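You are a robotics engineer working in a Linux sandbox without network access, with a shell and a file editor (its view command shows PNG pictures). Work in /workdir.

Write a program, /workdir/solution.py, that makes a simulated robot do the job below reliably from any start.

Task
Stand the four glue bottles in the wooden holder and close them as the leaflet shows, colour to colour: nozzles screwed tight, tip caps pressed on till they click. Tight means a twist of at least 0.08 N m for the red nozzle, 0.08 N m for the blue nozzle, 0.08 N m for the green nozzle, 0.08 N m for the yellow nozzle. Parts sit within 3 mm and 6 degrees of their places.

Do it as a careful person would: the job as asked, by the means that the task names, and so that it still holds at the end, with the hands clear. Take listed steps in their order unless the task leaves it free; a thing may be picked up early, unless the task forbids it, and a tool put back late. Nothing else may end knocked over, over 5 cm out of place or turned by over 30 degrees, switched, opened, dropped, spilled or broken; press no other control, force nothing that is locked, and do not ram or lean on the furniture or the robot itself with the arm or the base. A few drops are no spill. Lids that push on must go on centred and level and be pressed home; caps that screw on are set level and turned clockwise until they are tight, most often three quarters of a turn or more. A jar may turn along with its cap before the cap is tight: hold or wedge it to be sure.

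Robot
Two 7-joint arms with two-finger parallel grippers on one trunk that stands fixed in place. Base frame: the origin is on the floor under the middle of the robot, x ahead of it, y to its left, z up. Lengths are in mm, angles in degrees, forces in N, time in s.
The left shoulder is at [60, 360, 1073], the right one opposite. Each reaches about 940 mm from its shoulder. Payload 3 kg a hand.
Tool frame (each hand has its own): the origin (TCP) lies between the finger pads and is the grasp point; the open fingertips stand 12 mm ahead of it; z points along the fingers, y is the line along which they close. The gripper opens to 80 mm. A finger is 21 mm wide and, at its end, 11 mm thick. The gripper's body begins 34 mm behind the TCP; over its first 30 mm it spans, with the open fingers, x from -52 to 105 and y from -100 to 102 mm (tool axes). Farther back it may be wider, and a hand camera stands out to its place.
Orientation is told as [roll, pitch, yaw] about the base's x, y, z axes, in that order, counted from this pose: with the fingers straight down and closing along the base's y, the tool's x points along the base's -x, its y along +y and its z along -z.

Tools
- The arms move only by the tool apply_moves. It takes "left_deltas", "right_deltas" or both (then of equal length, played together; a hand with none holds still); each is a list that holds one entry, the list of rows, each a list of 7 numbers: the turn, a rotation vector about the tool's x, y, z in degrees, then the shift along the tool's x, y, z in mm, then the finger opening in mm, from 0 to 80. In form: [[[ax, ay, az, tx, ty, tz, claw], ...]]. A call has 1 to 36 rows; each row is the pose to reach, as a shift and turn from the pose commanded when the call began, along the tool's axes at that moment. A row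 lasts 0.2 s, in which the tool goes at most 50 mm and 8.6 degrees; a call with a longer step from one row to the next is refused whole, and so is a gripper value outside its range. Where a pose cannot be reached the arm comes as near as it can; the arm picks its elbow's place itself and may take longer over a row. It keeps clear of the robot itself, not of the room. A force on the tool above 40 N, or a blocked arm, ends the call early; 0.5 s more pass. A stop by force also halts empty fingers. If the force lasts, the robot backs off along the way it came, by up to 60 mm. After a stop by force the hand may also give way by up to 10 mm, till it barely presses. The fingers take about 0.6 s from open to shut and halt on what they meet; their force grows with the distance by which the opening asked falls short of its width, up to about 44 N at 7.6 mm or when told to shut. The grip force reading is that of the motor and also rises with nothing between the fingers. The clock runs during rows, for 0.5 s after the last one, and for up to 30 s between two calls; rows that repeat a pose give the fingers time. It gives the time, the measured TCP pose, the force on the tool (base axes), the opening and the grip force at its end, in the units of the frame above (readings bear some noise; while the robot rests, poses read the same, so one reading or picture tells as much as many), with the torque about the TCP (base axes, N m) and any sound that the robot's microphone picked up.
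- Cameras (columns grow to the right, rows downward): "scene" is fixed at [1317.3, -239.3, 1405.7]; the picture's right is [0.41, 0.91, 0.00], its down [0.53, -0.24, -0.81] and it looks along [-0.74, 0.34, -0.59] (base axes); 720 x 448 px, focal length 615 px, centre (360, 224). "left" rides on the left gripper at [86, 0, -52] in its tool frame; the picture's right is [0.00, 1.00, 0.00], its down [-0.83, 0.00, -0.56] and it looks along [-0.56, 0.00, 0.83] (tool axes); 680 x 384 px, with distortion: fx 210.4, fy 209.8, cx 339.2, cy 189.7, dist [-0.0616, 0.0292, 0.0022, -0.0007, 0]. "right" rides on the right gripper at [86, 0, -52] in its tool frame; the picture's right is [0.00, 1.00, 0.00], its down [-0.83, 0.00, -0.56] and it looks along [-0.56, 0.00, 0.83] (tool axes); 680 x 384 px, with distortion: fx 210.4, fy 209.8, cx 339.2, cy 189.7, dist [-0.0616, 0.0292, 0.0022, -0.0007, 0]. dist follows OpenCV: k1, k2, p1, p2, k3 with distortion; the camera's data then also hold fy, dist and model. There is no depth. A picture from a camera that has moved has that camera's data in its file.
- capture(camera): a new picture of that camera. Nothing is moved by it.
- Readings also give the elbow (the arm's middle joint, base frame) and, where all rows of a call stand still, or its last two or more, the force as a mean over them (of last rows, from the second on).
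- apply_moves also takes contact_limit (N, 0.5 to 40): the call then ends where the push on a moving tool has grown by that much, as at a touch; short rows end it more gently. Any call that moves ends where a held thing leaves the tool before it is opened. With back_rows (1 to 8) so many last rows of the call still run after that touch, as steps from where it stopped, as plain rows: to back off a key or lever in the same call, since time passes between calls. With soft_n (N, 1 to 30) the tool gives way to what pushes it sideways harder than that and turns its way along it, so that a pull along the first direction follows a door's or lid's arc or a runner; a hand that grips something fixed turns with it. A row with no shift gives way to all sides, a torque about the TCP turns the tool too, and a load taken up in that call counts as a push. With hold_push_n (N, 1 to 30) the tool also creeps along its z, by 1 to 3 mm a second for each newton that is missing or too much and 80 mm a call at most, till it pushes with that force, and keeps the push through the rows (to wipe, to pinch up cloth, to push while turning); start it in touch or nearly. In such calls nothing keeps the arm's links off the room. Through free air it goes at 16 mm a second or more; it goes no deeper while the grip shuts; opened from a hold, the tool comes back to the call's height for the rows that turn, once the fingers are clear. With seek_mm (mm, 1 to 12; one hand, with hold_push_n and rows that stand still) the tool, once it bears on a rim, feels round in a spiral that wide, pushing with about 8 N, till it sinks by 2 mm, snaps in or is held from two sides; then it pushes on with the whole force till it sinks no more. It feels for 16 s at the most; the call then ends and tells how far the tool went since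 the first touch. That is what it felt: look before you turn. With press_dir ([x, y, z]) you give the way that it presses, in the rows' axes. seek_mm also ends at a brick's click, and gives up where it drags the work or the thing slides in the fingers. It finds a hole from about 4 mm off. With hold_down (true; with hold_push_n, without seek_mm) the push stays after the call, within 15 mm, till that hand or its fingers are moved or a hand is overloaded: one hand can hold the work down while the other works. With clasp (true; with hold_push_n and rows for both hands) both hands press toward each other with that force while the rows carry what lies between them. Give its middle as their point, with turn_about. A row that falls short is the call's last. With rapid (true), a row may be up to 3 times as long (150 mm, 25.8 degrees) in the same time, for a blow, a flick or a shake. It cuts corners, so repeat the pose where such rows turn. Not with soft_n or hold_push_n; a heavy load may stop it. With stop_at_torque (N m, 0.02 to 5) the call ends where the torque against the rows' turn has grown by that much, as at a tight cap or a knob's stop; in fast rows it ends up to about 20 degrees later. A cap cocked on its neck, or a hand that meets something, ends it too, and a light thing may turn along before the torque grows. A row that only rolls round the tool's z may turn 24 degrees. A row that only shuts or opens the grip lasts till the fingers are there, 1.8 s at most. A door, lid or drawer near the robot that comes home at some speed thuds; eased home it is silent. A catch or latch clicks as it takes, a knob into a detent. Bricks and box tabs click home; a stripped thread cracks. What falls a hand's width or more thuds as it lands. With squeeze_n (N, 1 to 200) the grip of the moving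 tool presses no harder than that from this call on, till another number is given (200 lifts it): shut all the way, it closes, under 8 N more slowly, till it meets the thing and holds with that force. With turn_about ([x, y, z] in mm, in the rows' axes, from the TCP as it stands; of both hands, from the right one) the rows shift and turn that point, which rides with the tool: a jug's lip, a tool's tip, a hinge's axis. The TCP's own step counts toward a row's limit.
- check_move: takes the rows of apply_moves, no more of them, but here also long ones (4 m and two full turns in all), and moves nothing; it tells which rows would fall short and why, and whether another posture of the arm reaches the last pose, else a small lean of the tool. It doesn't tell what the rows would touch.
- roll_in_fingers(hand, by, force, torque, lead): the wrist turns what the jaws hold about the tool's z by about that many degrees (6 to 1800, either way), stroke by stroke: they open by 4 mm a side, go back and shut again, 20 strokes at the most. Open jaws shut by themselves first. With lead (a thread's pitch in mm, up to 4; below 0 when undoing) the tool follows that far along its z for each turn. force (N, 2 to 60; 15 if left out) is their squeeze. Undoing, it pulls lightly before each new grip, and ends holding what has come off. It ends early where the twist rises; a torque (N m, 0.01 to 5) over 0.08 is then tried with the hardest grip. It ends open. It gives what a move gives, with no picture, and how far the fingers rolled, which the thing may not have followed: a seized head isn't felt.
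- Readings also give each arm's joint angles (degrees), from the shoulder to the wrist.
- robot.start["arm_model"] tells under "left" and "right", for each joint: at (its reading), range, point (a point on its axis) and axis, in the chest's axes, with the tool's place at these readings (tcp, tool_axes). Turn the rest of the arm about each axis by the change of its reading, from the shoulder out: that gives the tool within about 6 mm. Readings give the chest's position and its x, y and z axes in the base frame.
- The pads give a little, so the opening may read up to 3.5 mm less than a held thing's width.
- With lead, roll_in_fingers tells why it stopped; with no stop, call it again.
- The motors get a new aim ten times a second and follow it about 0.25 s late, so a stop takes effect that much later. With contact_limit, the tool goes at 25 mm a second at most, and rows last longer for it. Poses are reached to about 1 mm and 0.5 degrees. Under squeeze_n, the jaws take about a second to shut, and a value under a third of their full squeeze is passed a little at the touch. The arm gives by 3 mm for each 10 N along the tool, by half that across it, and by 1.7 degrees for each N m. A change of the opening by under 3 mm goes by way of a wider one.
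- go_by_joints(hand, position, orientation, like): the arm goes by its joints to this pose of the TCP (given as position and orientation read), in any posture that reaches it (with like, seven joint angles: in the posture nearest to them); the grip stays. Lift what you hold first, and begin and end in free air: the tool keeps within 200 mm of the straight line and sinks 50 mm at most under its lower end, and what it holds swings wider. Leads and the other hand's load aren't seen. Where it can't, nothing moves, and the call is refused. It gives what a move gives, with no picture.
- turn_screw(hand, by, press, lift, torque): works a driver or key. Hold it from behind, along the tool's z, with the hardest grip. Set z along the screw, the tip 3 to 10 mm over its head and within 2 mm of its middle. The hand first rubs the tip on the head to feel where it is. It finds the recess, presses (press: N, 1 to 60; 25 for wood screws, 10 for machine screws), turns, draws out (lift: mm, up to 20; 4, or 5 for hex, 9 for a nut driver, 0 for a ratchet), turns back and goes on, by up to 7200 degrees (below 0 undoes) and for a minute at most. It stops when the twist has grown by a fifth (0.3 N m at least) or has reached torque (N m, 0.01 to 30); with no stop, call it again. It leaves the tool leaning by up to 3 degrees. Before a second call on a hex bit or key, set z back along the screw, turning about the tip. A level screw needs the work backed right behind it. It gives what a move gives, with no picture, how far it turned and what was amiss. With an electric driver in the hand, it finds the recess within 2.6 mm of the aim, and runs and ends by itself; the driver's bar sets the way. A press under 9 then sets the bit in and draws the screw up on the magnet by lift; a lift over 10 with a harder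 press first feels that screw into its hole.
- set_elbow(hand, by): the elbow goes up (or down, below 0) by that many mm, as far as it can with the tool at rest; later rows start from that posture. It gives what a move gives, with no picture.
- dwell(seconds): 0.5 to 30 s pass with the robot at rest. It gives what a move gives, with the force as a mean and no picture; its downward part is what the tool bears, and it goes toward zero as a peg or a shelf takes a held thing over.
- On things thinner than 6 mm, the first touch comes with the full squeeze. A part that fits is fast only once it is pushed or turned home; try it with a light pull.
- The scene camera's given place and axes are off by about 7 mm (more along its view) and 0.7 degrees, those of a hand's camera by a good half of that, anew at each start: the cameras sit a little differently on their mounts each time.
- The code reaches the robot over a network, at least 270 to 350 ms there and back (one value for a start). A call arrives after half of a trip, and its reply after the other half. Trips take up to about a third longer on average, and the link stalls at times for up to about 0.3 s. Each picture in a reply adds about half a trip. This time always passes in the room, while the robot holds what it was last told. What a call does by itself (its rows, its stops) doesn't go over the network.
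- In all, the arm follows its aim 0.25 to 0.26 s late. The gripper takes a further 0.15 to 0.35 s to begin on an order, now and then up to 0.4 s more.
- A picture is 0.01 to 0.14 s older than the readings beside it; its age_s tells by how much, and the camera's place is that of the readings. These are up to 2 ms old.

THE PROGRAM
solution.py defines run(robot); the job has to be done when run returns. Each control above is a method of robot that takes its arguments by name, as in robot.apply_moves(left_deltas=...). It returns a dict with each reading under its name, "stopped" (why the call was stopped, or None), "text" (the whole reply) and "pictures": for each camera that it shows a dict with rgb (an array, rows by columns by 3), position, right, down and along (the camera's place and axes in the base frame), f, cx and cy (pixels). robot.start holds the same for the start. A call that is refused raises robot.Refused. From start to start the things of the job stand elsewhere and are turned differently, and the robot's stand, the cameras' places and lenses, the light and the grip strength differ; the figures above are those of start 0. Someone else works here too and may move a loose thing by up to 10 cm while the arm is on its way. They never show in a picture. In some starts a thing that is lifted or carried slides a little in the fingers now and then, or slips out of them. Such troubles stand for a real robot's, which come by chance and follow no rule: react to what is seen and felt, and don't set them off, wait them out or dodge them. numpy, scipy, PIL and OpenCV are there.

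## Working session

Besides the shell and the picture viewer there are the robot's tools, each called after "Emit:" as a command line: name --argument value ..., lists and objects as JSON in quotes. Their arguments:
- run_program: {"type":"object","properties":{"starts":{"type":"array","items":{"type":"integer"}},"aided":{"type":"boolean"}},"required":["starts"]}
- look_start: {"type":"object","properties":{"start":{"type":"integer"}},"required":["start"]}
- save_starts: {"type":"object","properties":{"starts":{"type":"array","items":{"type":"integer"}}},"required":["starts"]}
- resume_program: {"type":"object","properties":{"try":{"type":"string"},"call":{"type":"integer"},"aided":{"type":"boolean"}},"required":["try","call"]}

Start 0 reads:
time_s: 0.0
left_position: [513.1, 283.3, 1030.0]
left_orientation: [0.0, 0.0, 0.0]
left_force: [0.4, 0.3, -0.8]
left_moment: [-0.02, 0.03, -0.06]
left_opening: 80.1
left_grip_force: 0.1
left_joint angles: [5.1, -12.2, 4.4, 138.7, 1.2, 53.5, 8.7]
left_elbow: [73.0, 351.9, 1399.5]
right_position: [635.6, -191.1, 1093.8]
right_orientation: [0.0, 0.0, 0.0]
right_force: [-0.3, -0.6, 0.6]
right_moment: [0.0, 0.03, 0.0]
right_opening: 80.1
right_grip_force: 0.1
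right_joint angles: [11.9, 8.1, 4.7, 104.9, -0.7, 67.1, 16.8]
right_elbow: [183.9, -328.5, 1374.3]
chest position: [0.0, -0.1, 1073.0]
chest axes: [[1.0, 0.0, 0.0], [0.0, 1.0, 0.0], [0.0, 0.0, 1.0]]
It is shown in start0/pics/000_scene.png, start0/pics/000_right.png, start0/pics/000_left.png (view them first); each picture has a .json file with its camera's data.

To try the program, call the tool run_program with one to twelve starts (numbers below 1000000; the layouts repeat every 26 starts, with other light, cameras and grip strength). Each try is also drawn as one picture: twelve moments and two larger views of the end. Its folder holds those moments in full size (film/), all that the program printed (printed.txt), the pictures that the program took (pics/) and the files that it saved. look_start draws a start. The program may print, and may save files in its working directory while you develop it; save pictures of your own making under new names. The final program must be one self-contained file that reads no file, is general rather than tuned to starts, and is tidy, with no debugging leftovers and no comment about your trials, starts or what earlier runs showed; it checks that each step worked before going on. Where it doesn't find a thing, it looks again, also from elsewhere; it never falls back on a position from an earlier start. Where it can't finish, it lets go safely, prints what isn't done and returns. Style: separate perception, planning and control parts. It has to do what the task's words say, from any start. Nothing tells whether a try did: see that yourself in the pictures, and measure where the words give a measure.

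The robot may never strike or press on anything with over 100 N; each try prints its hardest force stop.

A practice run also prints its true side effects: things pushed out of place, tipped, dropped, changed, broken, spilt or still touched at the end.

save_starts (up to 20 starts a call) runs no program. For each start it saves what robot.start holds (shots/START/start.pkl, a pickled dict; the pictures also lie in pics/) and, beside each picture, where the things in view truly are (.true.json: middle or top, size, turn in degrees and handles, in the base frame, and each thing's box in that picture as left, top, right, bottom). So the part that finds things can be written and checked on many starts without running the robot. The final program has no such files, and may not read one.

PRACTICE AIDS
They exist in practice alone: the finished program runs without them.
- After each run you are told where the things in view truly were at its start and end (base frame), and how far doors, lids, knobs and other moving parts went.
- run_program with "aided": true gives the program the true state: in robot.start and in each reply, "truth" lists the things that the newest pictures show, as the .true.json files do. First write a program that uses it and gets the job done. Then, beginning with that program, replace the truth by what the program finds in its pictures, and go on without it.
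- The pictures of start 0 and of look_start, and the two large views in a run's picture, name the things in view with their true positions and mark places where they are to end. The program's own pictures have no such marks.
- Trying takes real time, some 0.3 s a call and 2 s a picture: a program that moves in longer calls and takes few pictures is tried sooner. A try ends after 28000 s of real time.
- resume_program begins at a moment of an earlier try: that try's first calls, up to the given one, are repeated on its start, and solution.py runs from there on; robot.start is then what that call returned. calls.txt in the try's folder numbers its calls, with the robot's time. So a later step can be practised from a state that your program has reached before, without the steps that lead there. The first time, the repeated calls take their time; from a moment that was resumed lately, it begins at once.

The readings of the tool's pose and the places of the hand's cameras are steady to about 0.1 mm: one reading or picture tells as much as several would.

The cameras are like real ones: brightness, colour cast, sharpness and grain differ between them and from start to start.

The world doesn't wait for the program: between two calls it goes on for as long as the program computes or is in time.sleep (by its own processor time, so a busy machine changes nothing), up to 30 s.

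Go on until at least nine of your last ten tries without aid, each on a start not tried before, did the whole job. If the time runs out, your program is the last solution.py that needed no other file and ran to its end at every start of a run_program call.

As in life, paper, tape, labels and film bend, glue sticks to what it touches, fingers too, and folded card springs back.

```bash
cd /workdir; ls -laR . | head -50; cat start0/pics/*.json; nproc; free -g; python3 -V; pip list 2>/dev/null
```

```text
.:
total 16
drwxr-xr-x  4 agent agent 4096 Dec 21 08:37 .
drwxr-xr-x 22 root  root  4096 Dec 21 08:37 ..
drwxr-xr-x  2 agent agent 4096 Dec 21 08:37 pics
drwxr-xr-x  3 agent agent 4096 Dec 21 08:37 start0

./pics:
total 8
drwxr-xr-x 2 agent agent 4096 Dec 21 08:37 .
drwxr-xr-x 4 agent agent 4096 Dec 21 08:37 ..

./start0:
total 12
drwxr-xr-x 3 agent agent 4096 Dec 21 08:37 .
drwxr-xr-x 4 agent agent 4096 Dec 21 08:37 ..
drwxr-xr-x 2 agent agent 4096 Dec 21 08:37 pics

./start0/pics:
total 1156
drwxr-xr-x 2 agent agent   4096 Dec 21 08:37 .
drwxr-xr-x 3 agent agent   4096 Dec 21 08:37 ..
-rw-r--r-- 1 agent agent    273 Jan  1  1970 000_left.json
-rw-r--r-- 1 agent agent 346869 Jan  1  1970 000_left.png
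-rw-r--r-- 1 agent agent    273 Jan  1  1970 000_right.json
-rw-r--r-- 1 agent agent 341742 Jan  1  1970 000_right.png
-rw-r--r-- 1 agent agent    197 Jan  1  1970 000_scene.json
-rw-r--r-- 1 agent agent 468945 Jan  1  1970 000_scene.png
{"position": [426.6, 283.3, 1082.0], "right": [-0.0013, 1.0, -0.0005], "down": [0.8273, 0.0014, 0.5618], "along": [0.5618, 0.0003, -0.8273], "f": 210.4, "cx": 339.2, "cy": 189.7, "fy": 209.8, "dist": [-0.0616, 0.0292, 0.0022, -0.0007, 0], "model": "radial", "age_s": 0.053}{"position": [549.5, -191.1, 1146.4], "right": [-0.0015, 1.0, 0.0002], "down": [0.8272, 0.0011, 0.5619], "along": [0.5619, 0.0009, -0.8272], "f": 210.4, "cx": 339.2, "cy": 189.7, "fy": 209.8, "dist": [-0.0616, 0.0292, 0.0022, -0.0007, 0], "model": "radial", "age_s": 0.026}{"position": [1317.3, -239.3, 1405.7], "right": [0.4142, 0.9102, 0.0], "down": [0.5333, -0.2427, -0.8104], "along": [-0.7376, 0.3356, -0.5859], "f": 615.4, "cx": 360.0, "cy": 224.0, "age_s": 0.042}2
               total        used        free      shared  buff/cache   available
Mem:               3           0           3           0           0           3
Swap:              0           0           0
Python 3.13.15
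```

View /workdir/start0/pics/000_scene.png

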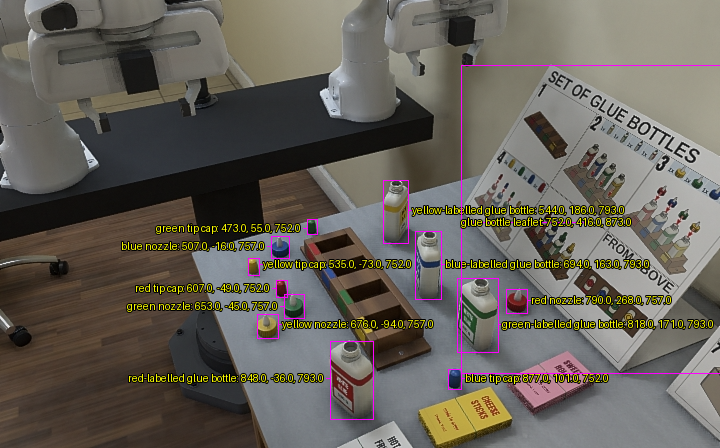

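View /workdir/start0/pics/000_right.png

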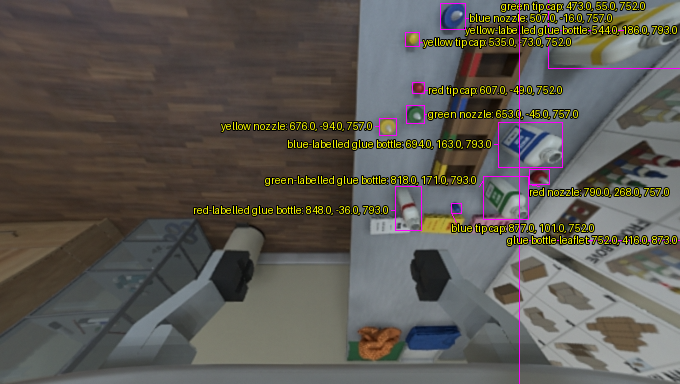

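View /workdir/start0/pics/000_left.png

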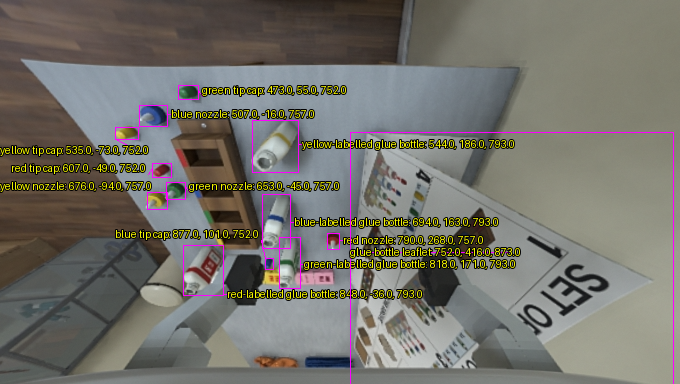

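Emit:
save_starts --starts '[0,1,2,3,4,5,6,7,8,9,10,11,12]'

```text
shots/0: start.pkl, pics/000_scene.true.json, pics/000_right.true.json, pics/000_left.true.json
shots/1: start.pkl, pics/000_scene.true.json, pics/000_right.true.json, pics/000_left.true.json
shots/2: start.pkl, pics/000_scene.true.json, pics/000_right.true.json, pics/000_left.true.json
shots/3: start.pkl, pics/000_scene.true.json, pics/000_right.true.json, pics/000_left.true.json
shots/4: start.pkl, pics/000_scene.true.json, pics/000_right.true.json, pics/000_left.true.json
shots/5: start.pkl, pics/000_scene.true.json, pics/000_right.true.json, pics/000_left.true.json
shots/6: start.pkl, pics/000_scene.true.json, pics/000_right.true.json, pics/000_left.true.json
shots/7: start.pkl, pics/000_scene.true.json, pics/000_right.true.json, pics/000_left.true.json
shots/8: start.pkl, pics/000_scene.true.json, pics/000_right.true.json, pics/000_left.true.json
shots/9: start.pkl, pics/000_scene.true.json, pics/000_right.true.json, pics/000_left.true.json
shots/10: start.pkl, pics/000_scene.true.json, pics/000_right.true.json, pics/000_left.true.json
shots/11: start.pkl, pics/000_scene.true.json, pics/000_right.true.json, pics/000_left.true.json
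shots/12: start.pkl, pics/000_scene.true.json, pics/000_right.true.json, pics/000_left.true.json
```

```bash
cd /workdir; ls -R shots | head -40; cat shots/0/pics/*scene*.true.json; python3 -c "
import numpy, scipy, cv2, PIL; print(numpy.__version__, scipy.__version__, cv2.__version__, PIL.__version__)
import pickle
d=pickle.load(open('shots/0/start.pkl','rb'))
for k,v in d.items():
    if k!='pictures': print(k, v)
    else:
        for c,p in v.items(): print(c,{a:b for a,b in p.items() if a!='rgb'})
"; python3 -c "import matplotlib"; python3 -c "import sklearn"; python3 -c "import torch"; which gcc cc
```

```text
shots:
0
1
10
11
12
2
3
4
5
6
7
8
9

shots/0:
pics
start.pkl

shots/0/pics:
000_left.json
000_left.png
000_left.true.json
000_right.json
000_right.png
000_right.true.json
000_scene.json
000_scene.png
000_scene.true.json

shots/1:
pics
start.pkl

shots/1/pics:
000_left.json
000_left.png
000_left.true.json
000_right.json
000_right.png
{"time_s": 0.0, "things": [{"name": "red-labelled glue bottle", "centre": [848.0, -36.0, 793.0], "size": [57.0, 30.0, 106.0], "yaw": -161.0, "tilt": 0, "foot_top_z": [740.0, 846.0], "box": [330, 341, 373, 419]}, {"name": "blue-labelled glue bottle", "centre": [694.0, 163.0, 793.0], "size": [57.0, 30.0, 106.0], "yaw": -19.0, "tilt": 0, "foot_top_z": [740.0, 846.0], "box": [415, 231, 441, 299]}, {"name": "green-labelled glue bottle", "centre": [818.0, 171.0, 793.0], "size": [57.0, 30.0, 106.0], "yaw": -178.0, "tilt": 0, "foot_top_z": [740.0, 846.0], "box": [457, 278, 498, 352]}, {"name": "yellow-labelled glue bottle", "centre": [544.0, 186.0, 793.0], "size": [57.0, 30.0, 106.0], "yaw": -48.0, "tilt": 0, "foot_top_z": [740.0, 846.0], "box": [383, 180, 408, 243]}, {"name": "red nozzle", "centre": [790.0, 268.0, 757.0], "size": [29.0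, 29.0, 34.0], "yaw": 127.0, "tilt": 0, "foot_top_z": [740.0, 774.0], "box": [506, 289, 527, 313]}, {"name": "red tip cap", "centre": [607.0, -49.0, 752.0], "size": [17.0, 17.0, 25.0], "yaw": 136.0, "tilt": 0, "foot_top_z": [740.0, 765.0], "box": [276, 280, 287, 297]}, {"name": "blue nozzle", "centre": [507.0, -16.0, 757.0], "size": [29.0, 29.0, 34.0], "yaw": 128.0, "tilt": 0, "foot_top_z": [740.0, 774.0], "box": [271, 236, 289, 258]}, {"name": "blue tip cap", "centre": [877.0, 101.0, 752.0], "size": [17.0, 17.0, 25.0], "yaw": 20.0, "tilt": 0, "foot_top_z": [740.0, 765.0], "box": [448, 369, 461, 389]}, {"name": "green nozzle", "centre": [653.0, -45.0, 757.0], "size": [29.0, 29.0, 34.0], "yaw": 170.0, "tilt": 0, "foot_top_z": [740.0, 774.0], "box": [284, 294, 304, 318]}, {"name": "green tip cap", "centre": [473.0, 55.0, 752.0], "size": [17.0, 17.0, 25.0], "yaw": -75.0, "tilt": 0, "foot_top_z": [740.0, 765.0], "box": [307, 219, 317, 234]}, {"name": "yellow nozzle", "centre": [676.0, -94.0, 757.0], "size": [29.0, 29.0, 34.0], "yaw": -76.0, "tilt": 0, "foot_top_z": [740.0, 774.0], "box": [257, 314, 278, 338]}, {"name": "yellow tip cap", "centre": [535.0, -73.0, 752.0], "size": [17.0, 17.0, 25.0], "yaw": -58.0, "tilt": 0, "foot_top_z": [740.0, 765.0], "box": [248, 258, 259, 275]}, {"name": "glue bottle leaflet", "centre": [752.0, 416.0, 873.0], "size": [420.0, 193.0, 265.0], "yaw": -2.0, "tilt": 0, "foot_top_z": [740.0, 1005.0], "box": [461, 65, 720, 373]}]}2.3.5 1.16.1 4.12.0 12.3.0
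stopped None
text time_s: 0.0
left_position: [513.1, 283.3, 1030.0]
left_orientation: [0.0, 0.0, 0.0]
left_force: [0.4, 0.3, -0.8]
left_moment: [-0.02, 0.03, -0.06]
left_opening: 80.1
left_grip_force: 0.1
left_joint angles: [5.1, -12.2, 4.4, 138.7, 1.2, 53.5, 8.7]
left_elbow: [73.0, 351.9, 1399.5]
right_position: [635.6, -191.1, 1093.8]
right_orientation: [0.0, 0.0, 0.0]
right_force: [-0.3, -0.6, 0.6]
right_moment: [0.0, 0.03, 0.0]
right_opening: 80.1
right_grip_force: 0.1
right_joint angles: [11.9, 8.1, 4.7, 104.9, -0.7, 67.1, 16.8]
right_elbow: [183.9, -328.5, 1374.3]
chest position: [0.0, -0.1, 1073.0]
chest axes: [[1.0, 0.0, 0.0], [0.0, 1.0, 0.0], [0.0, 0.0, 1.0]]
time_s 0.0
left_position [513.1, 283.3, 1030.0]
left_orientation [0.0, 0.0, 0.0]
left_force [0.4, 0.3, -0.8]
left_moment [-0.02, 0.03, -0.06]
left_opening 80.1
left_grip_force 0.1
left_joint angles [5.1, -12.2, 4.4, 138.7, 1.2, 53.5, 8.7]
left_elbow [73.0, 351.9, 1399.5]
right_position [635.6, -191.1, 1093.8]
right_orientation [0.0, 0.0, 0.0]
right_force [-0.3, -0.6, 0.6]
right_moment [0.0, 0.03, 0.0]
right_opening 80.1
right_grip_force 0.1
right_joint angles [11.9, 8.1, 4.7, 104.9, -0.7, 67.1, 16.8]
right_elbow [183.9, -328.5, 1374.3]
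chest position [0.0, -0.1, 1073.0]
chest axes [[1.0, 0.0, 0.0], [0.0, 1.0, 0.0], [0.0, 0.0, 1.0]]
scene {'position': array([1317.3, -239.3, 1405.7]), 'right': array([0.4142, 0.9102, 0.    ]), 'down': array([ 0.5333, -0.2427, -0.8104]), 'along': array([-0.7376,  0.3356, -0.5859]), 'f': 615.4, 'cx': 360.0, 'cy': 224.0, 'age_s': 0.042}
right {'position': array([ 549.5, -191.1, 1146.4]), 'right': array([-1.5e-03,  1.0e+00,  2.0e-04]), 'down': array([0.8272, 0.0011, 0.5619]), 'along': array([ 0.5619,  0.0009, -0.8272]), 'f': 210.4, 'cx': 339.2, 'cy': 189.7, 'fy': 209.8, 'dist': array([-0.0616,  0.0292,  0.0022, -0.0007,  0.    ]), 'model': 'radial', 'age_s': 0.026}
left {'position': array([ 426.6,  283.3, 1082. ]), 'right': array([-1.3e-03,  1.0e+00, -5.0e-04]), 'down': array([0.8273, 0.0014, 0.5618]), 'along': array([ 5.618e-01,  3.000e-04, -8.273e-01]), 'f': 210.4, 'cx': 339.2, 'cy': 189.7, 'fy': 209.8, 'dist': array([-0.0616,  0.0292,  0.0022, -0.0007,  0.    ]), 'model': 'radial', 'age_s': 0.053}
arm_model {'left': {'at': [5.07, -12.21, 4.43, 138.72, 1.17, 53.47, 8.71], 'range': [[-164.0, 164.0], [-99.0, 99.0], [-164.0, 164.0], [6.0, 174.0], [-164.0, 164.0], [-33.0, 179.0], [-209.0, 119.0]], 'point': [[60.0, 360.0, 0.0], [60.0, 360.0, 0.0], [-6.6, 365.9, 308.8], [72.9, 352.5, 326.2], [426.2, 296.7, 163.9], [426.2, 296.7, 163.9], [513.2, 283.3, 56.9]], 'axis': [[0.0, 0.0, -1.0], [0.0884, 0.9961, 0.0], [0.2107, -0.0187, -0.9774], [0.1633, 0.9864, 0.0163], [-0.7942, 0.1217, 0.5954], [0.1514, 0.9885, -0.0001], [0.0001, 0.0, 1.0]], 'slides': [False, False, False, False, False, False, False], 'tcp': [513.2, 283.3, -43.1], 'tool_axes': [[-1.0, 0.0, 0.0001], [0.0, 1.0, 0.0], [-0.0001, 0.0, -1.0]]}, 'right': {'at': [11.86, 8.05, 4.75, 104.9, -0.72, 67.07, 16.84], 'range': [[-164.0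, 164.0], [-99.0, 99.0], [-164.0, 164.0], [6.0, 174.0], [-164.0, 164.0], [-33.0, 179.0], [-209.0, 119.0]], 'point': [[60.0, -360.0, 0.0], [60.0, -360.0, 0.0], [103.3, -350.9, 312.9], [181.6, -327.5, 301.4], [551.1, -216.7, 227.8], [551.1, -216.7, 227.8], [635.4, -191.2, 120.8]], 'axis': [[0.0, 0.0, 1.0], [-0.2055, 0.9787, 0.0], [0.1371, 0.0288, 0.9901], [-0.285, 0.9585, 0.0116], [0.8815, 0.2668, -0.3895], [-0.2897, 0.9571, 0.0], [0.0001, 0.0001, -1.0]], 'slides': [False, False, False, False, False, False, False], 'tcp': [635.4, -191.2, 20.8], 'tool_axes': [[-1.0, 0.0, -0.0001], [0.0, 1.0, 0.0001], [0.0001, 0.0001, -1.0]]}}Traceback (most recent call last):
  File "<string>", line 1, in <module>
    import matplotlib
ModuleNotFoundError: No module named 'matplotlib'
Traceback (most recent call last):
  File "<string>", line 1, in <module>
    import sklearn
ModuleNotFoundError: No module named 'sklearn'
Traceback (most recent call last):
  File "<string>", line 1, in <module>
    import torch
ModuleNotFoundError: No module named 'torch'
which: no gcc in (/usr/local/sbin:/usr/local/bin:/usr/sbin:/usr/bin:/sbin:/bin)
which: no cc in (/usr/local/sbin:/usr/local/bin:/usr/sbin:/usr/bin:/sbin:/bin)
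```

Emit:
save_starts --starts '[13,14,15,16,17,18,19,20,21,22,23,24,25]'

```text
shots/13: start.pkl, pics/000_scene.true.json, pics/000_right.true.json, pics/000_left.true.json
shots/14: start.pkl, pics/000_scene.true.json, pics/000_right.true.json, pics/000_left.true.json
shots/15: start.pkl, pics/000_scene.true.json, pics/000_right.true.json, pics/000_left.true.json
shots/16: start.pkl, pics/000_scene.true.json, pics/000_right.true.json, pics/000_left.true.json
shots/17: start.pkl, pics/000_scene.true.json, pics/000_right.true.json, pics/000_left.true.json
shots/18: start.pkl, pics/000_scene.true.json, pics/000_right.true.json, pics/000_left.true.json
shots/19: start.pkl, pics/000_scene.true.json, pics/000_right.true.json, pics/000_left.true.json
shots/20: start.pkl, pics/000_scene.true.json, pics/000_right.true.json, pics/000_left.true.json
shots/21: start.pkl, pics/000_scene.true.json, pics/000_right.true.json, pics/000_left.true.json
shots/22: start.pkl, pics/000_scene.true.json, pics/000_right.true.json, pics/000_left.true.json
shots/23: start.pkl, pics/000_scene.true.json, pics/000_right.true.json, pics/000_left.true.json
shots/24: start.pkl, pics/000_scene.true.json, pics/000_right.true.json, pics/000_left.true.json
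shots/25: start.pkl, pics/000_scene.true.json, pics/000_right.true.json, pics/000_left.true.json
```

```bash
cd /workdir; mkdir -p dev; cat > dev/mont.py <<'E'
import sys, cv2, numpy as np
def mont(files, out, cols=2, scale=1.0):
    ims=[cv2.imread(f) if isinstance(f,str) else f for f in files]
    ims=[cv2.resize(i,None,fx=scale,fy=scale,interpolation=cv2.INTER_CUBIC if scale>1 else cv2.INTER_AREA) for i in ims]
    h=max(i.shape[0] for i in ims); w=max(i.shape[1] for i in ims)
    rows=(len(ims)+cols-1)//cols
    M=np.zeros((rows*h,cols*w,3),np.uint8)
    for k,i in enumerate(ims):
        r,c=divmod(k,cols); M[r*h:r*h+i.shape[0],c*w:c*w+i.shape[1]]=i
    cv2.imwrite(out,M)
if __name__=='__main__':
    mont(sys.argv[4:],sys.argv[1],int(sys.argv[2]),float(sys.argv[3]))
E
python3 dev/mont.py /tmp/a.png 1 2.2 shots/0/pics/000_scene.png
python3 dev/mont.py /tmp/b.png 2 1 shots/{1,2,3,4,5,6}/pics/000_scene.png
```

```text
(no output)
```

View /tmp/a.png

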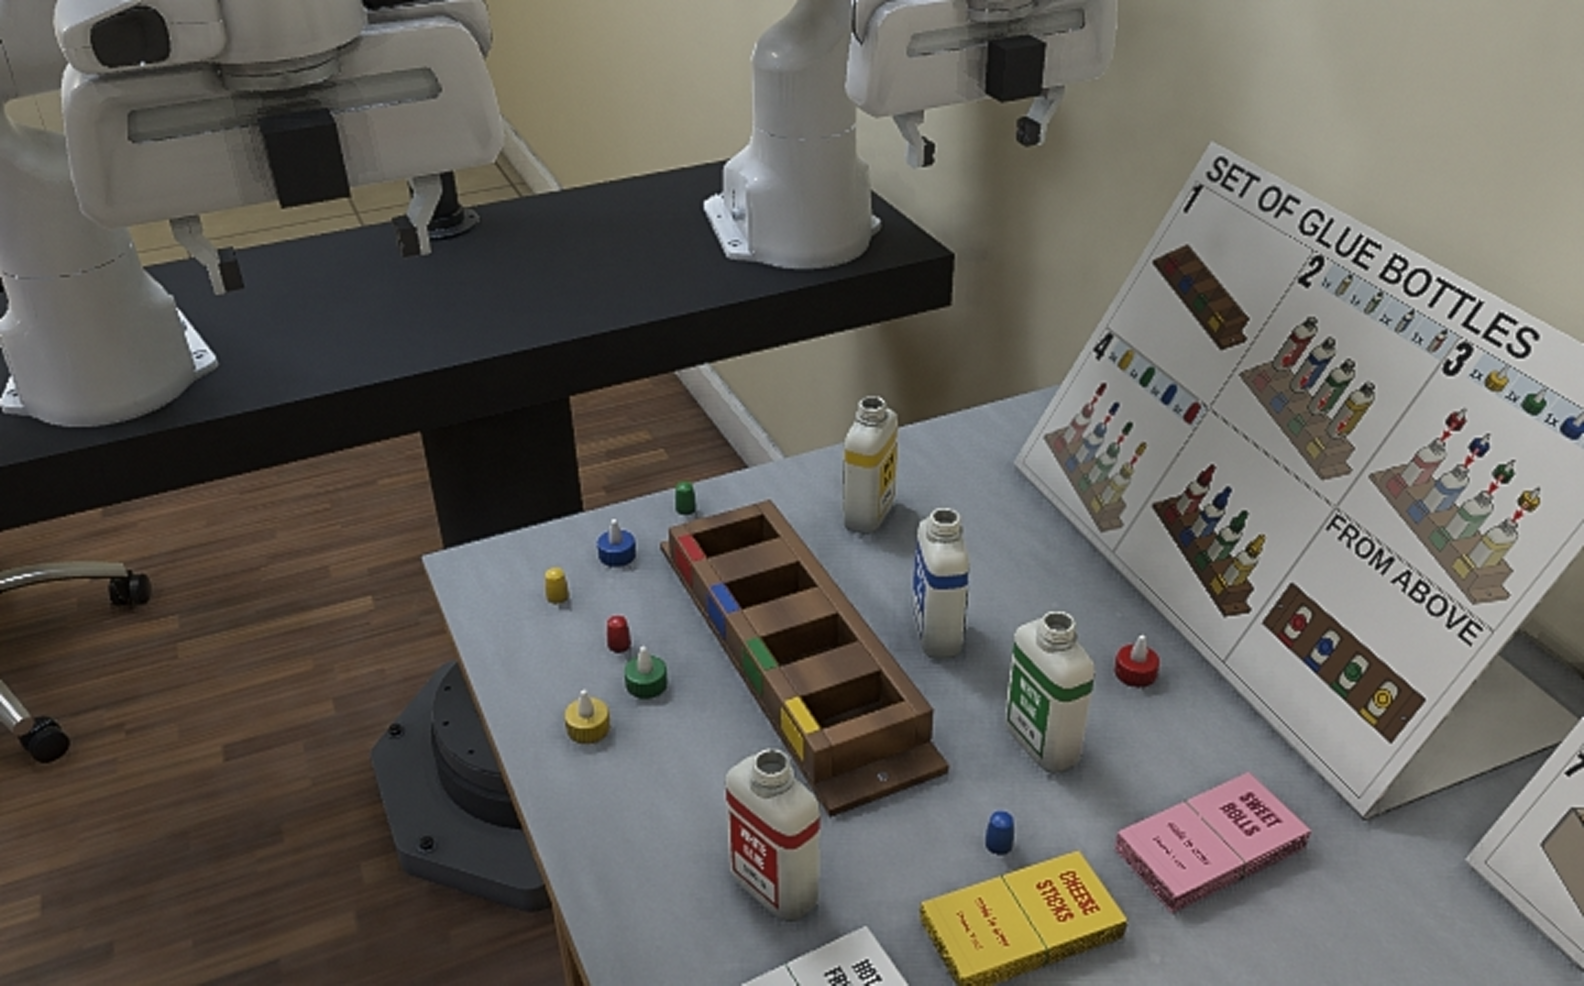

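View /tmp/b.png

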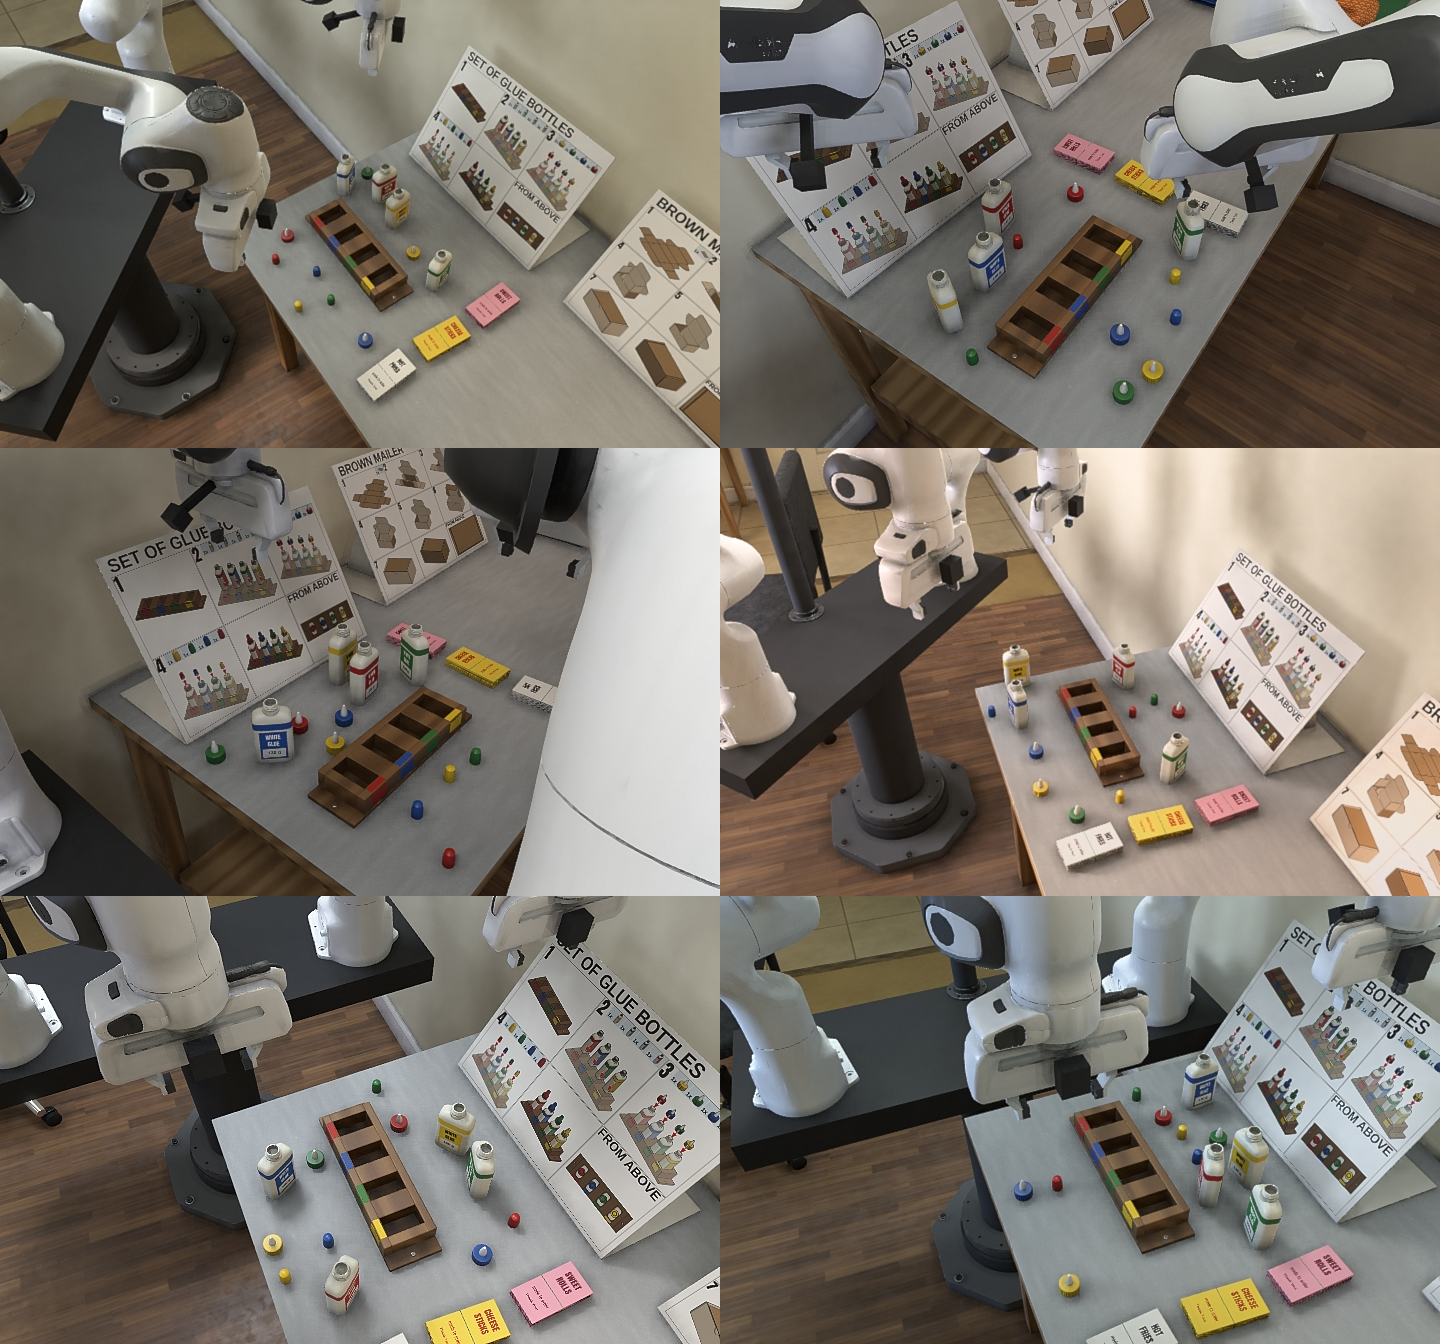

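```bash
cd /workdir; python3 dev/mont.py /tmp/a.png 3 0.85 shots/{7,8,9,10,11,12,13,14,15}/pics/000_scene.png; python3 dev/mont.py /tmp/b.png 3 0.85 shots/{16,17,18,19,20,21,22,23,24,25}/pics/000_scene.png
cat > dev/stat.py <<'E'
import json,pickle,numpy as np
np.set_printoptions(precision=0,suppress=True,linewidth=200)
for s in range(26):
    T={}
    for c in ['scene','left','right']:
        for t in json.load(open(f'shots/{s}/pics/000_{c}.true.json'))['things']: T[t['name']]=t
    d=pickle.load(open(f'shots/{s}/start.pkl','rb'))
    P=np.array([t['centre'] for n,t in T.items() if 'leaf' not in n])
    L=T.get('glue bottle leaflet',{})
    D=np.linalg.norm(P[:,None,:2]-P[None,:,:2],axis=2)+np.eye(len(P))*999
    print(s,len(T),P.min(0),P.max(0),'mind %.0f'%D.min(),L.get('centre'),L.get('yaw'),d['left_position'],d['right_position'],d['left_orientation'][2],d['right_orientation'][2],d['chest position'], set(tuple(t['size']) for n,t in T.items() if 'leaf' not in n), max(t['tilt'] for t in T.values()))
E
python3 dev/stat.py
```

```text
0 13 [473. -94. 752.] [877. 268. 793.] mind 46 [752.0, 416.0, 873.0] -2.0 [513.1, 283.3, 1030.0] [635.6, -191.1, 1093.8] 0.0 0.0 [0.0, -0.1, 1073.0] {(29.0, 29.0, 34.0), (57.0, 30.0, 106.0), (17.0, 17.0, 25.0)} 0
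1 14 [ 485. -276.  748.] [835. 226. 793.] mind 64 [943.0, 231.0, 873.0] -44.0 [647.3, 264.1, 1071.7] [512.5, -205.4, 1050.7] 0.0 0.0 [0.1, -0.0, 1072.9] {(29.0, 29.0, 34.0), (57.0, 30.0, 106.0), (54.0, 104.0, 16.0), (17.0, 17.0, 25.0)} 0
2 16 [ 401. -346.  748.] [884. 112. 793.] mind 52 [841.0, 164.0, 873.0] -50.0 [597.4, 192.8, 1049.6] [529.8, -252.0, 1001.4] 0.0 0.0 [-0.1, 0.1, 1073.0] {(29.0, 29.0, 34.0), (57.0, 30.0, 106.0), (54.0, 104.0, 16.0), (17.0, 17.0, 25.0)} 0
3 16 [ 335. -109.  748.] [785. 263. 793.] mind 56 [535.0, 404.0, 873.0] -2.0 [475.5, 330.7, 1020.9] [638.5, -55.0, 1060.6] 0.0 0.0 [0.1, -0.1, 1073.1] {(29.0, 29.0, 34.0), (57.0, 30.0, 106.0), (54.0, 104.0, 16.0), (17.0, 17.0, 25.0)} 0
4 12 [ 496. -296.  752.] [908.  98. 793.] mind 61 None None [504.5, 196.1, 1038.3] [487.4, -228.8, 1093.4] -0.1 0.0 [0.1, -0.1, 1073.0] {(29.0, 29.0, 34.0), (57.0, 30.0, 106.0), (17.0, 17.0, 25.0)} 0
5 13 [443. -28. 752.] [796. 325. 793.] mind 55 [656.0, 500.0, 873.0] 2.0 [525.5, 453.3, 1047.6] [588.2, -38.7, 1081.2] 0.0 0.0 [0.3, 0.1, 1073.1] {(29.0, 29.0, 34.0), (57.0, 30.0, 106.0), (17.0, 17.0, 25.0)} 0
6 16 [309. -58. 748.] [735. 297. 793.] mind 49 [465.0, 454.0, 873.0] 0.0 [535.8, 422.1, 1046.9] [551.9, -24.2, 1024.8] 0.0 0.0 [-0.0, 0.0, 1072.8] {(29.0, 29.0, 34.0), (57.0, 30.0, 106.0), (54.0, 104.0, 16.0), (17.0, 17.0, 25.0)} 0
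7 16 [ 272. -115.  748.] [735. 265. 793.] mind 48 [488.0, 413.0, 873.0] 1.0 [518.6, 284.3, 1094.9] [643.6, -244.4, 1000.4] 0.0 0.0 [-0.1, -0.2, 1073.1] {(29.0, 29.0, 34.0), (57.0, 30.0, 106.0), (54.0, 104.0, 16.0), (17.0, 17.0, 25.0)} 0
8 13 [406.  28. 752.] [814. 368. 793.] mind 68 [637.0, 524.0, 873.0] -2.0 [548.5, 386.8, 1086.3] [481.7, -56.2, 1042.0] 0.0 0.0 [0.1, 0.0, 1073.0] {(29.0, 29.0, 34.0), (57.0, 30.0, 106.0), (17.0, 17.0, 25.0)} 0
9 14 [439. -94. 748.] [885. 271. 793.] mind 52 [611.0, 420.0, 873.0] 2.0 [540.1, 286.1, 1062.9] [588.6, -161.5, 996.5] 0.0 0.0 [0.0, -0.1, 1072.9] {(29.0, 29.0, 34.0), (57.0, 30.0, 106.0), (54.0, 104.0, 16.0), (17.0, 17.0, 25.0)} 0
10 15 [ 361. -346.  748.] [808. 133. 793.] mind 57 [863.0, 150.0, 873.0] -48.0 [669.7, 181.1, 1075.2] [589.1, -343.6, 1081.9] 0.0 0.0 [-0.0, 0.1, 1072.8] {(29.0, 29.0, 34.0), (57.0, 30.0, 106.0), (54.0, 104.0, 16.0), (17.0, 17.0, 25.0)} 0
11 15 [ 417. -131.  748.] [885. 215. 793.] mind 79 [621.0, 343.0, 873.0] -6.0 [622.4, 240.9, 1042.8] [575.7, -240.9, 1083.5] 0.0 0.0 [0.0, 0.0, 1072.9] {(29.0, 29.0, 34.0), (57.0, 30.0, 106.0), (54.0, 104.0, 16.0), (17.0, 17.0, 25.0)} 0
12 13 [ 505. -125.  752.] [845. 264. 793.] mind 58 [740.0, 417.0, 873.0] 0.0 [596.2, 246.6, 1056.5] [635.5, -246.2, 1039.9] 0.0 0.0 [-0.0, -0.1, 1072.9] {(29.0, 29.0, 34.0), (57.0, 30.0, 106.0), (17.0, 17.0, 25.0)} 0
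13 15 [381. -83. 748.] [835. 222. 793.] mind 52 [563.0, 416.0, 873.0] 3.0 [542.2, 320.1, 1050.9] [616.8, -195.5, 1059.1] 0.0 0.0 [0.1, 0.1, 1073.2] {(29.0, 29.0, 34.0), (57.0, 30.0, 106.0), (54.0, 104.0, 16.0), (17.0, 17.0, 25.0)} 0
14 14 [ 435. -112.  748.] [885. 240. 793.] mind 47 [615.0, 404.0, 873.0] 0.0 [591.0, 243.9, 1062.5] [542.9, -173.6, 1020.2] 0.0 0.0 [0.0, 0.0, 1073.0] {(29.0, 29.0, 34.0), (57.0, 30.0, 106.0), (54.0, 104.0, 16.0), (17.0, 17.0, 25.0)} 0
15 14 [338.  -7. 748.] [785. 363. 793.] mind 52 [508.0, 519.0, 873.0] 3.0 [449.5, 349.1, 1040.8] [406.9, -56.4, 1083.3] 0.0 0.0 [0.2, -0.1, 1073.2] {(29.0, 29.0, 34.0), (57.0, 30.0, 106.0), (54.0, 104.0, 16.0), (17.0, 17.0, 25.0)} 0
16 13 [ 506. -103.  752.] [854. 251. 793.] mind 58 [713.0, 401.0, 873.0] -2.0 [580.1, 267.6, 1068.3] [531.5, -166.9, 1005.9] 0.0 0.0 [-0.1, 0.1, 1073.0] {(29.0, 29.0, 34.0), (57.0, 30.0, 106.0), (17.0, 17.0, 25.0)} 0
17 15 [ 380. -102.  748.] [835. 263. 793.] mind 53 [590.0, 428.0, 873.0] 1.0 [468.6, 229.9, 1001.2] [627.7, -241.6, 1079.1] 0.0 0.0 [-0.2, -0.0, 1072.9] {(29.0, 29.0, 34.0), (57.0, 30.0, 106.0), (54.0, 104.0, 16.0), (17.0, 17.0, 25.0)} 0
18 15 [382. -25. 748.] [835. 326. 793.] mind 78 [627.0, 499.0, 873.0] -4.0 [509.2, 410.1, 1073.4] [612.4, -22.7, 1077.6] 0.0 0.0 [0.0, 0.0, 1073.0] {(29.0, 29.0, 34.0), (57.0, 30.0, 106.0), (54.0, 104.0, 16.0), (17.0, 17.0, 25.0)} 0
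19 15 [336.   8. 748.] [785. 349. 793.] mind 70 [527.0, 518.0, 873.0] -1.0 [504.9, 460.8, 1045.6] [478.7, -78.3, 1047.6] 0.0 0.0 [0.1, -0.0, 1073.0] {(29.0, 29.0, 34.0), (57.0, 30.0, 106.0), (54.0, 104.0, 16.0), (17.0, 17.0, 25.0)} 0
20 14 [ 267. -107.  748.] [735. 215. 793.] mind 55 [465.0, 404.0, 873.0] 0.0 [451.7, 359.1, 1036.8] [408.1, -43.7, 1083.4] 0.0 0.0 [0.0, 0.0, 1073.1] {(29.0, 29.0, 34.0), (57.0, 30.0, 106.0), (54.0, 104.0, 16.0), (17.0, 17.0, 25.0)} 0
21 16 [ 468. -346.  748.] [955. 162. 793.] mind 52 [883.0, 148.0, 873.0] -49.0 [555.9, 175.4, 1063.5] [606.4, -251.8, 997.0] 0.0 0.0 [-0.0, -0.1, 1072.9] {(29.0, 29.0, 34.0), (57.0, 30.0, 106.0), (54.0, 104.0, 16.0), (17.0, 17.0, 25.0)} 0
22 14 [411. -35. 748.] [835. 316. 793.] mind 57 [589.0, 492.0, 873.0] -2.0 [556.6, 420.7, 1049.5] [406.5, -56.8, 1083.3] 0.0 0.0 [-0.1, -0.2, 1073.0] {(29.0, 29.0, 34.0), (57.0, 30.0, 106.0), (54.0, 104.0, 16.0), (17.0, 17.0, 25.0)} 0
23 16 [283. -31. 748.] [735. 265. 793.] mind 49 [462.0, 457.0, 873.0] -3.0 [572.0, 367.7, 1024.6] [576.6, -68.7, 1006.2] 0.0 0.0 [0.0, -0.1, 1073.1] {(29.0, 29.0, 34.0), (57.0, 30.0, 106.0), (54.0, 104.0, 16.0), (17.0, 17.0, 25.0)} 0
24 13 [431. -36. 752.] [823. 275. 793.] mind 60 [628.0, 450.0, 873.0] -3.0 [456.4, 329.9, 1093.4] [503.6, -107.7, 1097.7] 0.0 0.0 [0.0, -0.0, 1072.9] {(29.0, 29.0, 34.0), (57.0, 30.0, 106.0), (17.0, 17.0, 25.0)} 0
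25 13 [426. -97. 752.] [791. 270. 793.] mind 54 [655.0, 428.0, 873.0] 1.0 [589.7, 336.9, 1089.3] [563.5, -130.0, 1098.4] 0.0 0.0 [-0.1, -0.1, 1073.1] {(29.0, 29.0, 34.0), (57.0, 30.0, 106.0), (17.0, 17.0, 25.0)} 0
```

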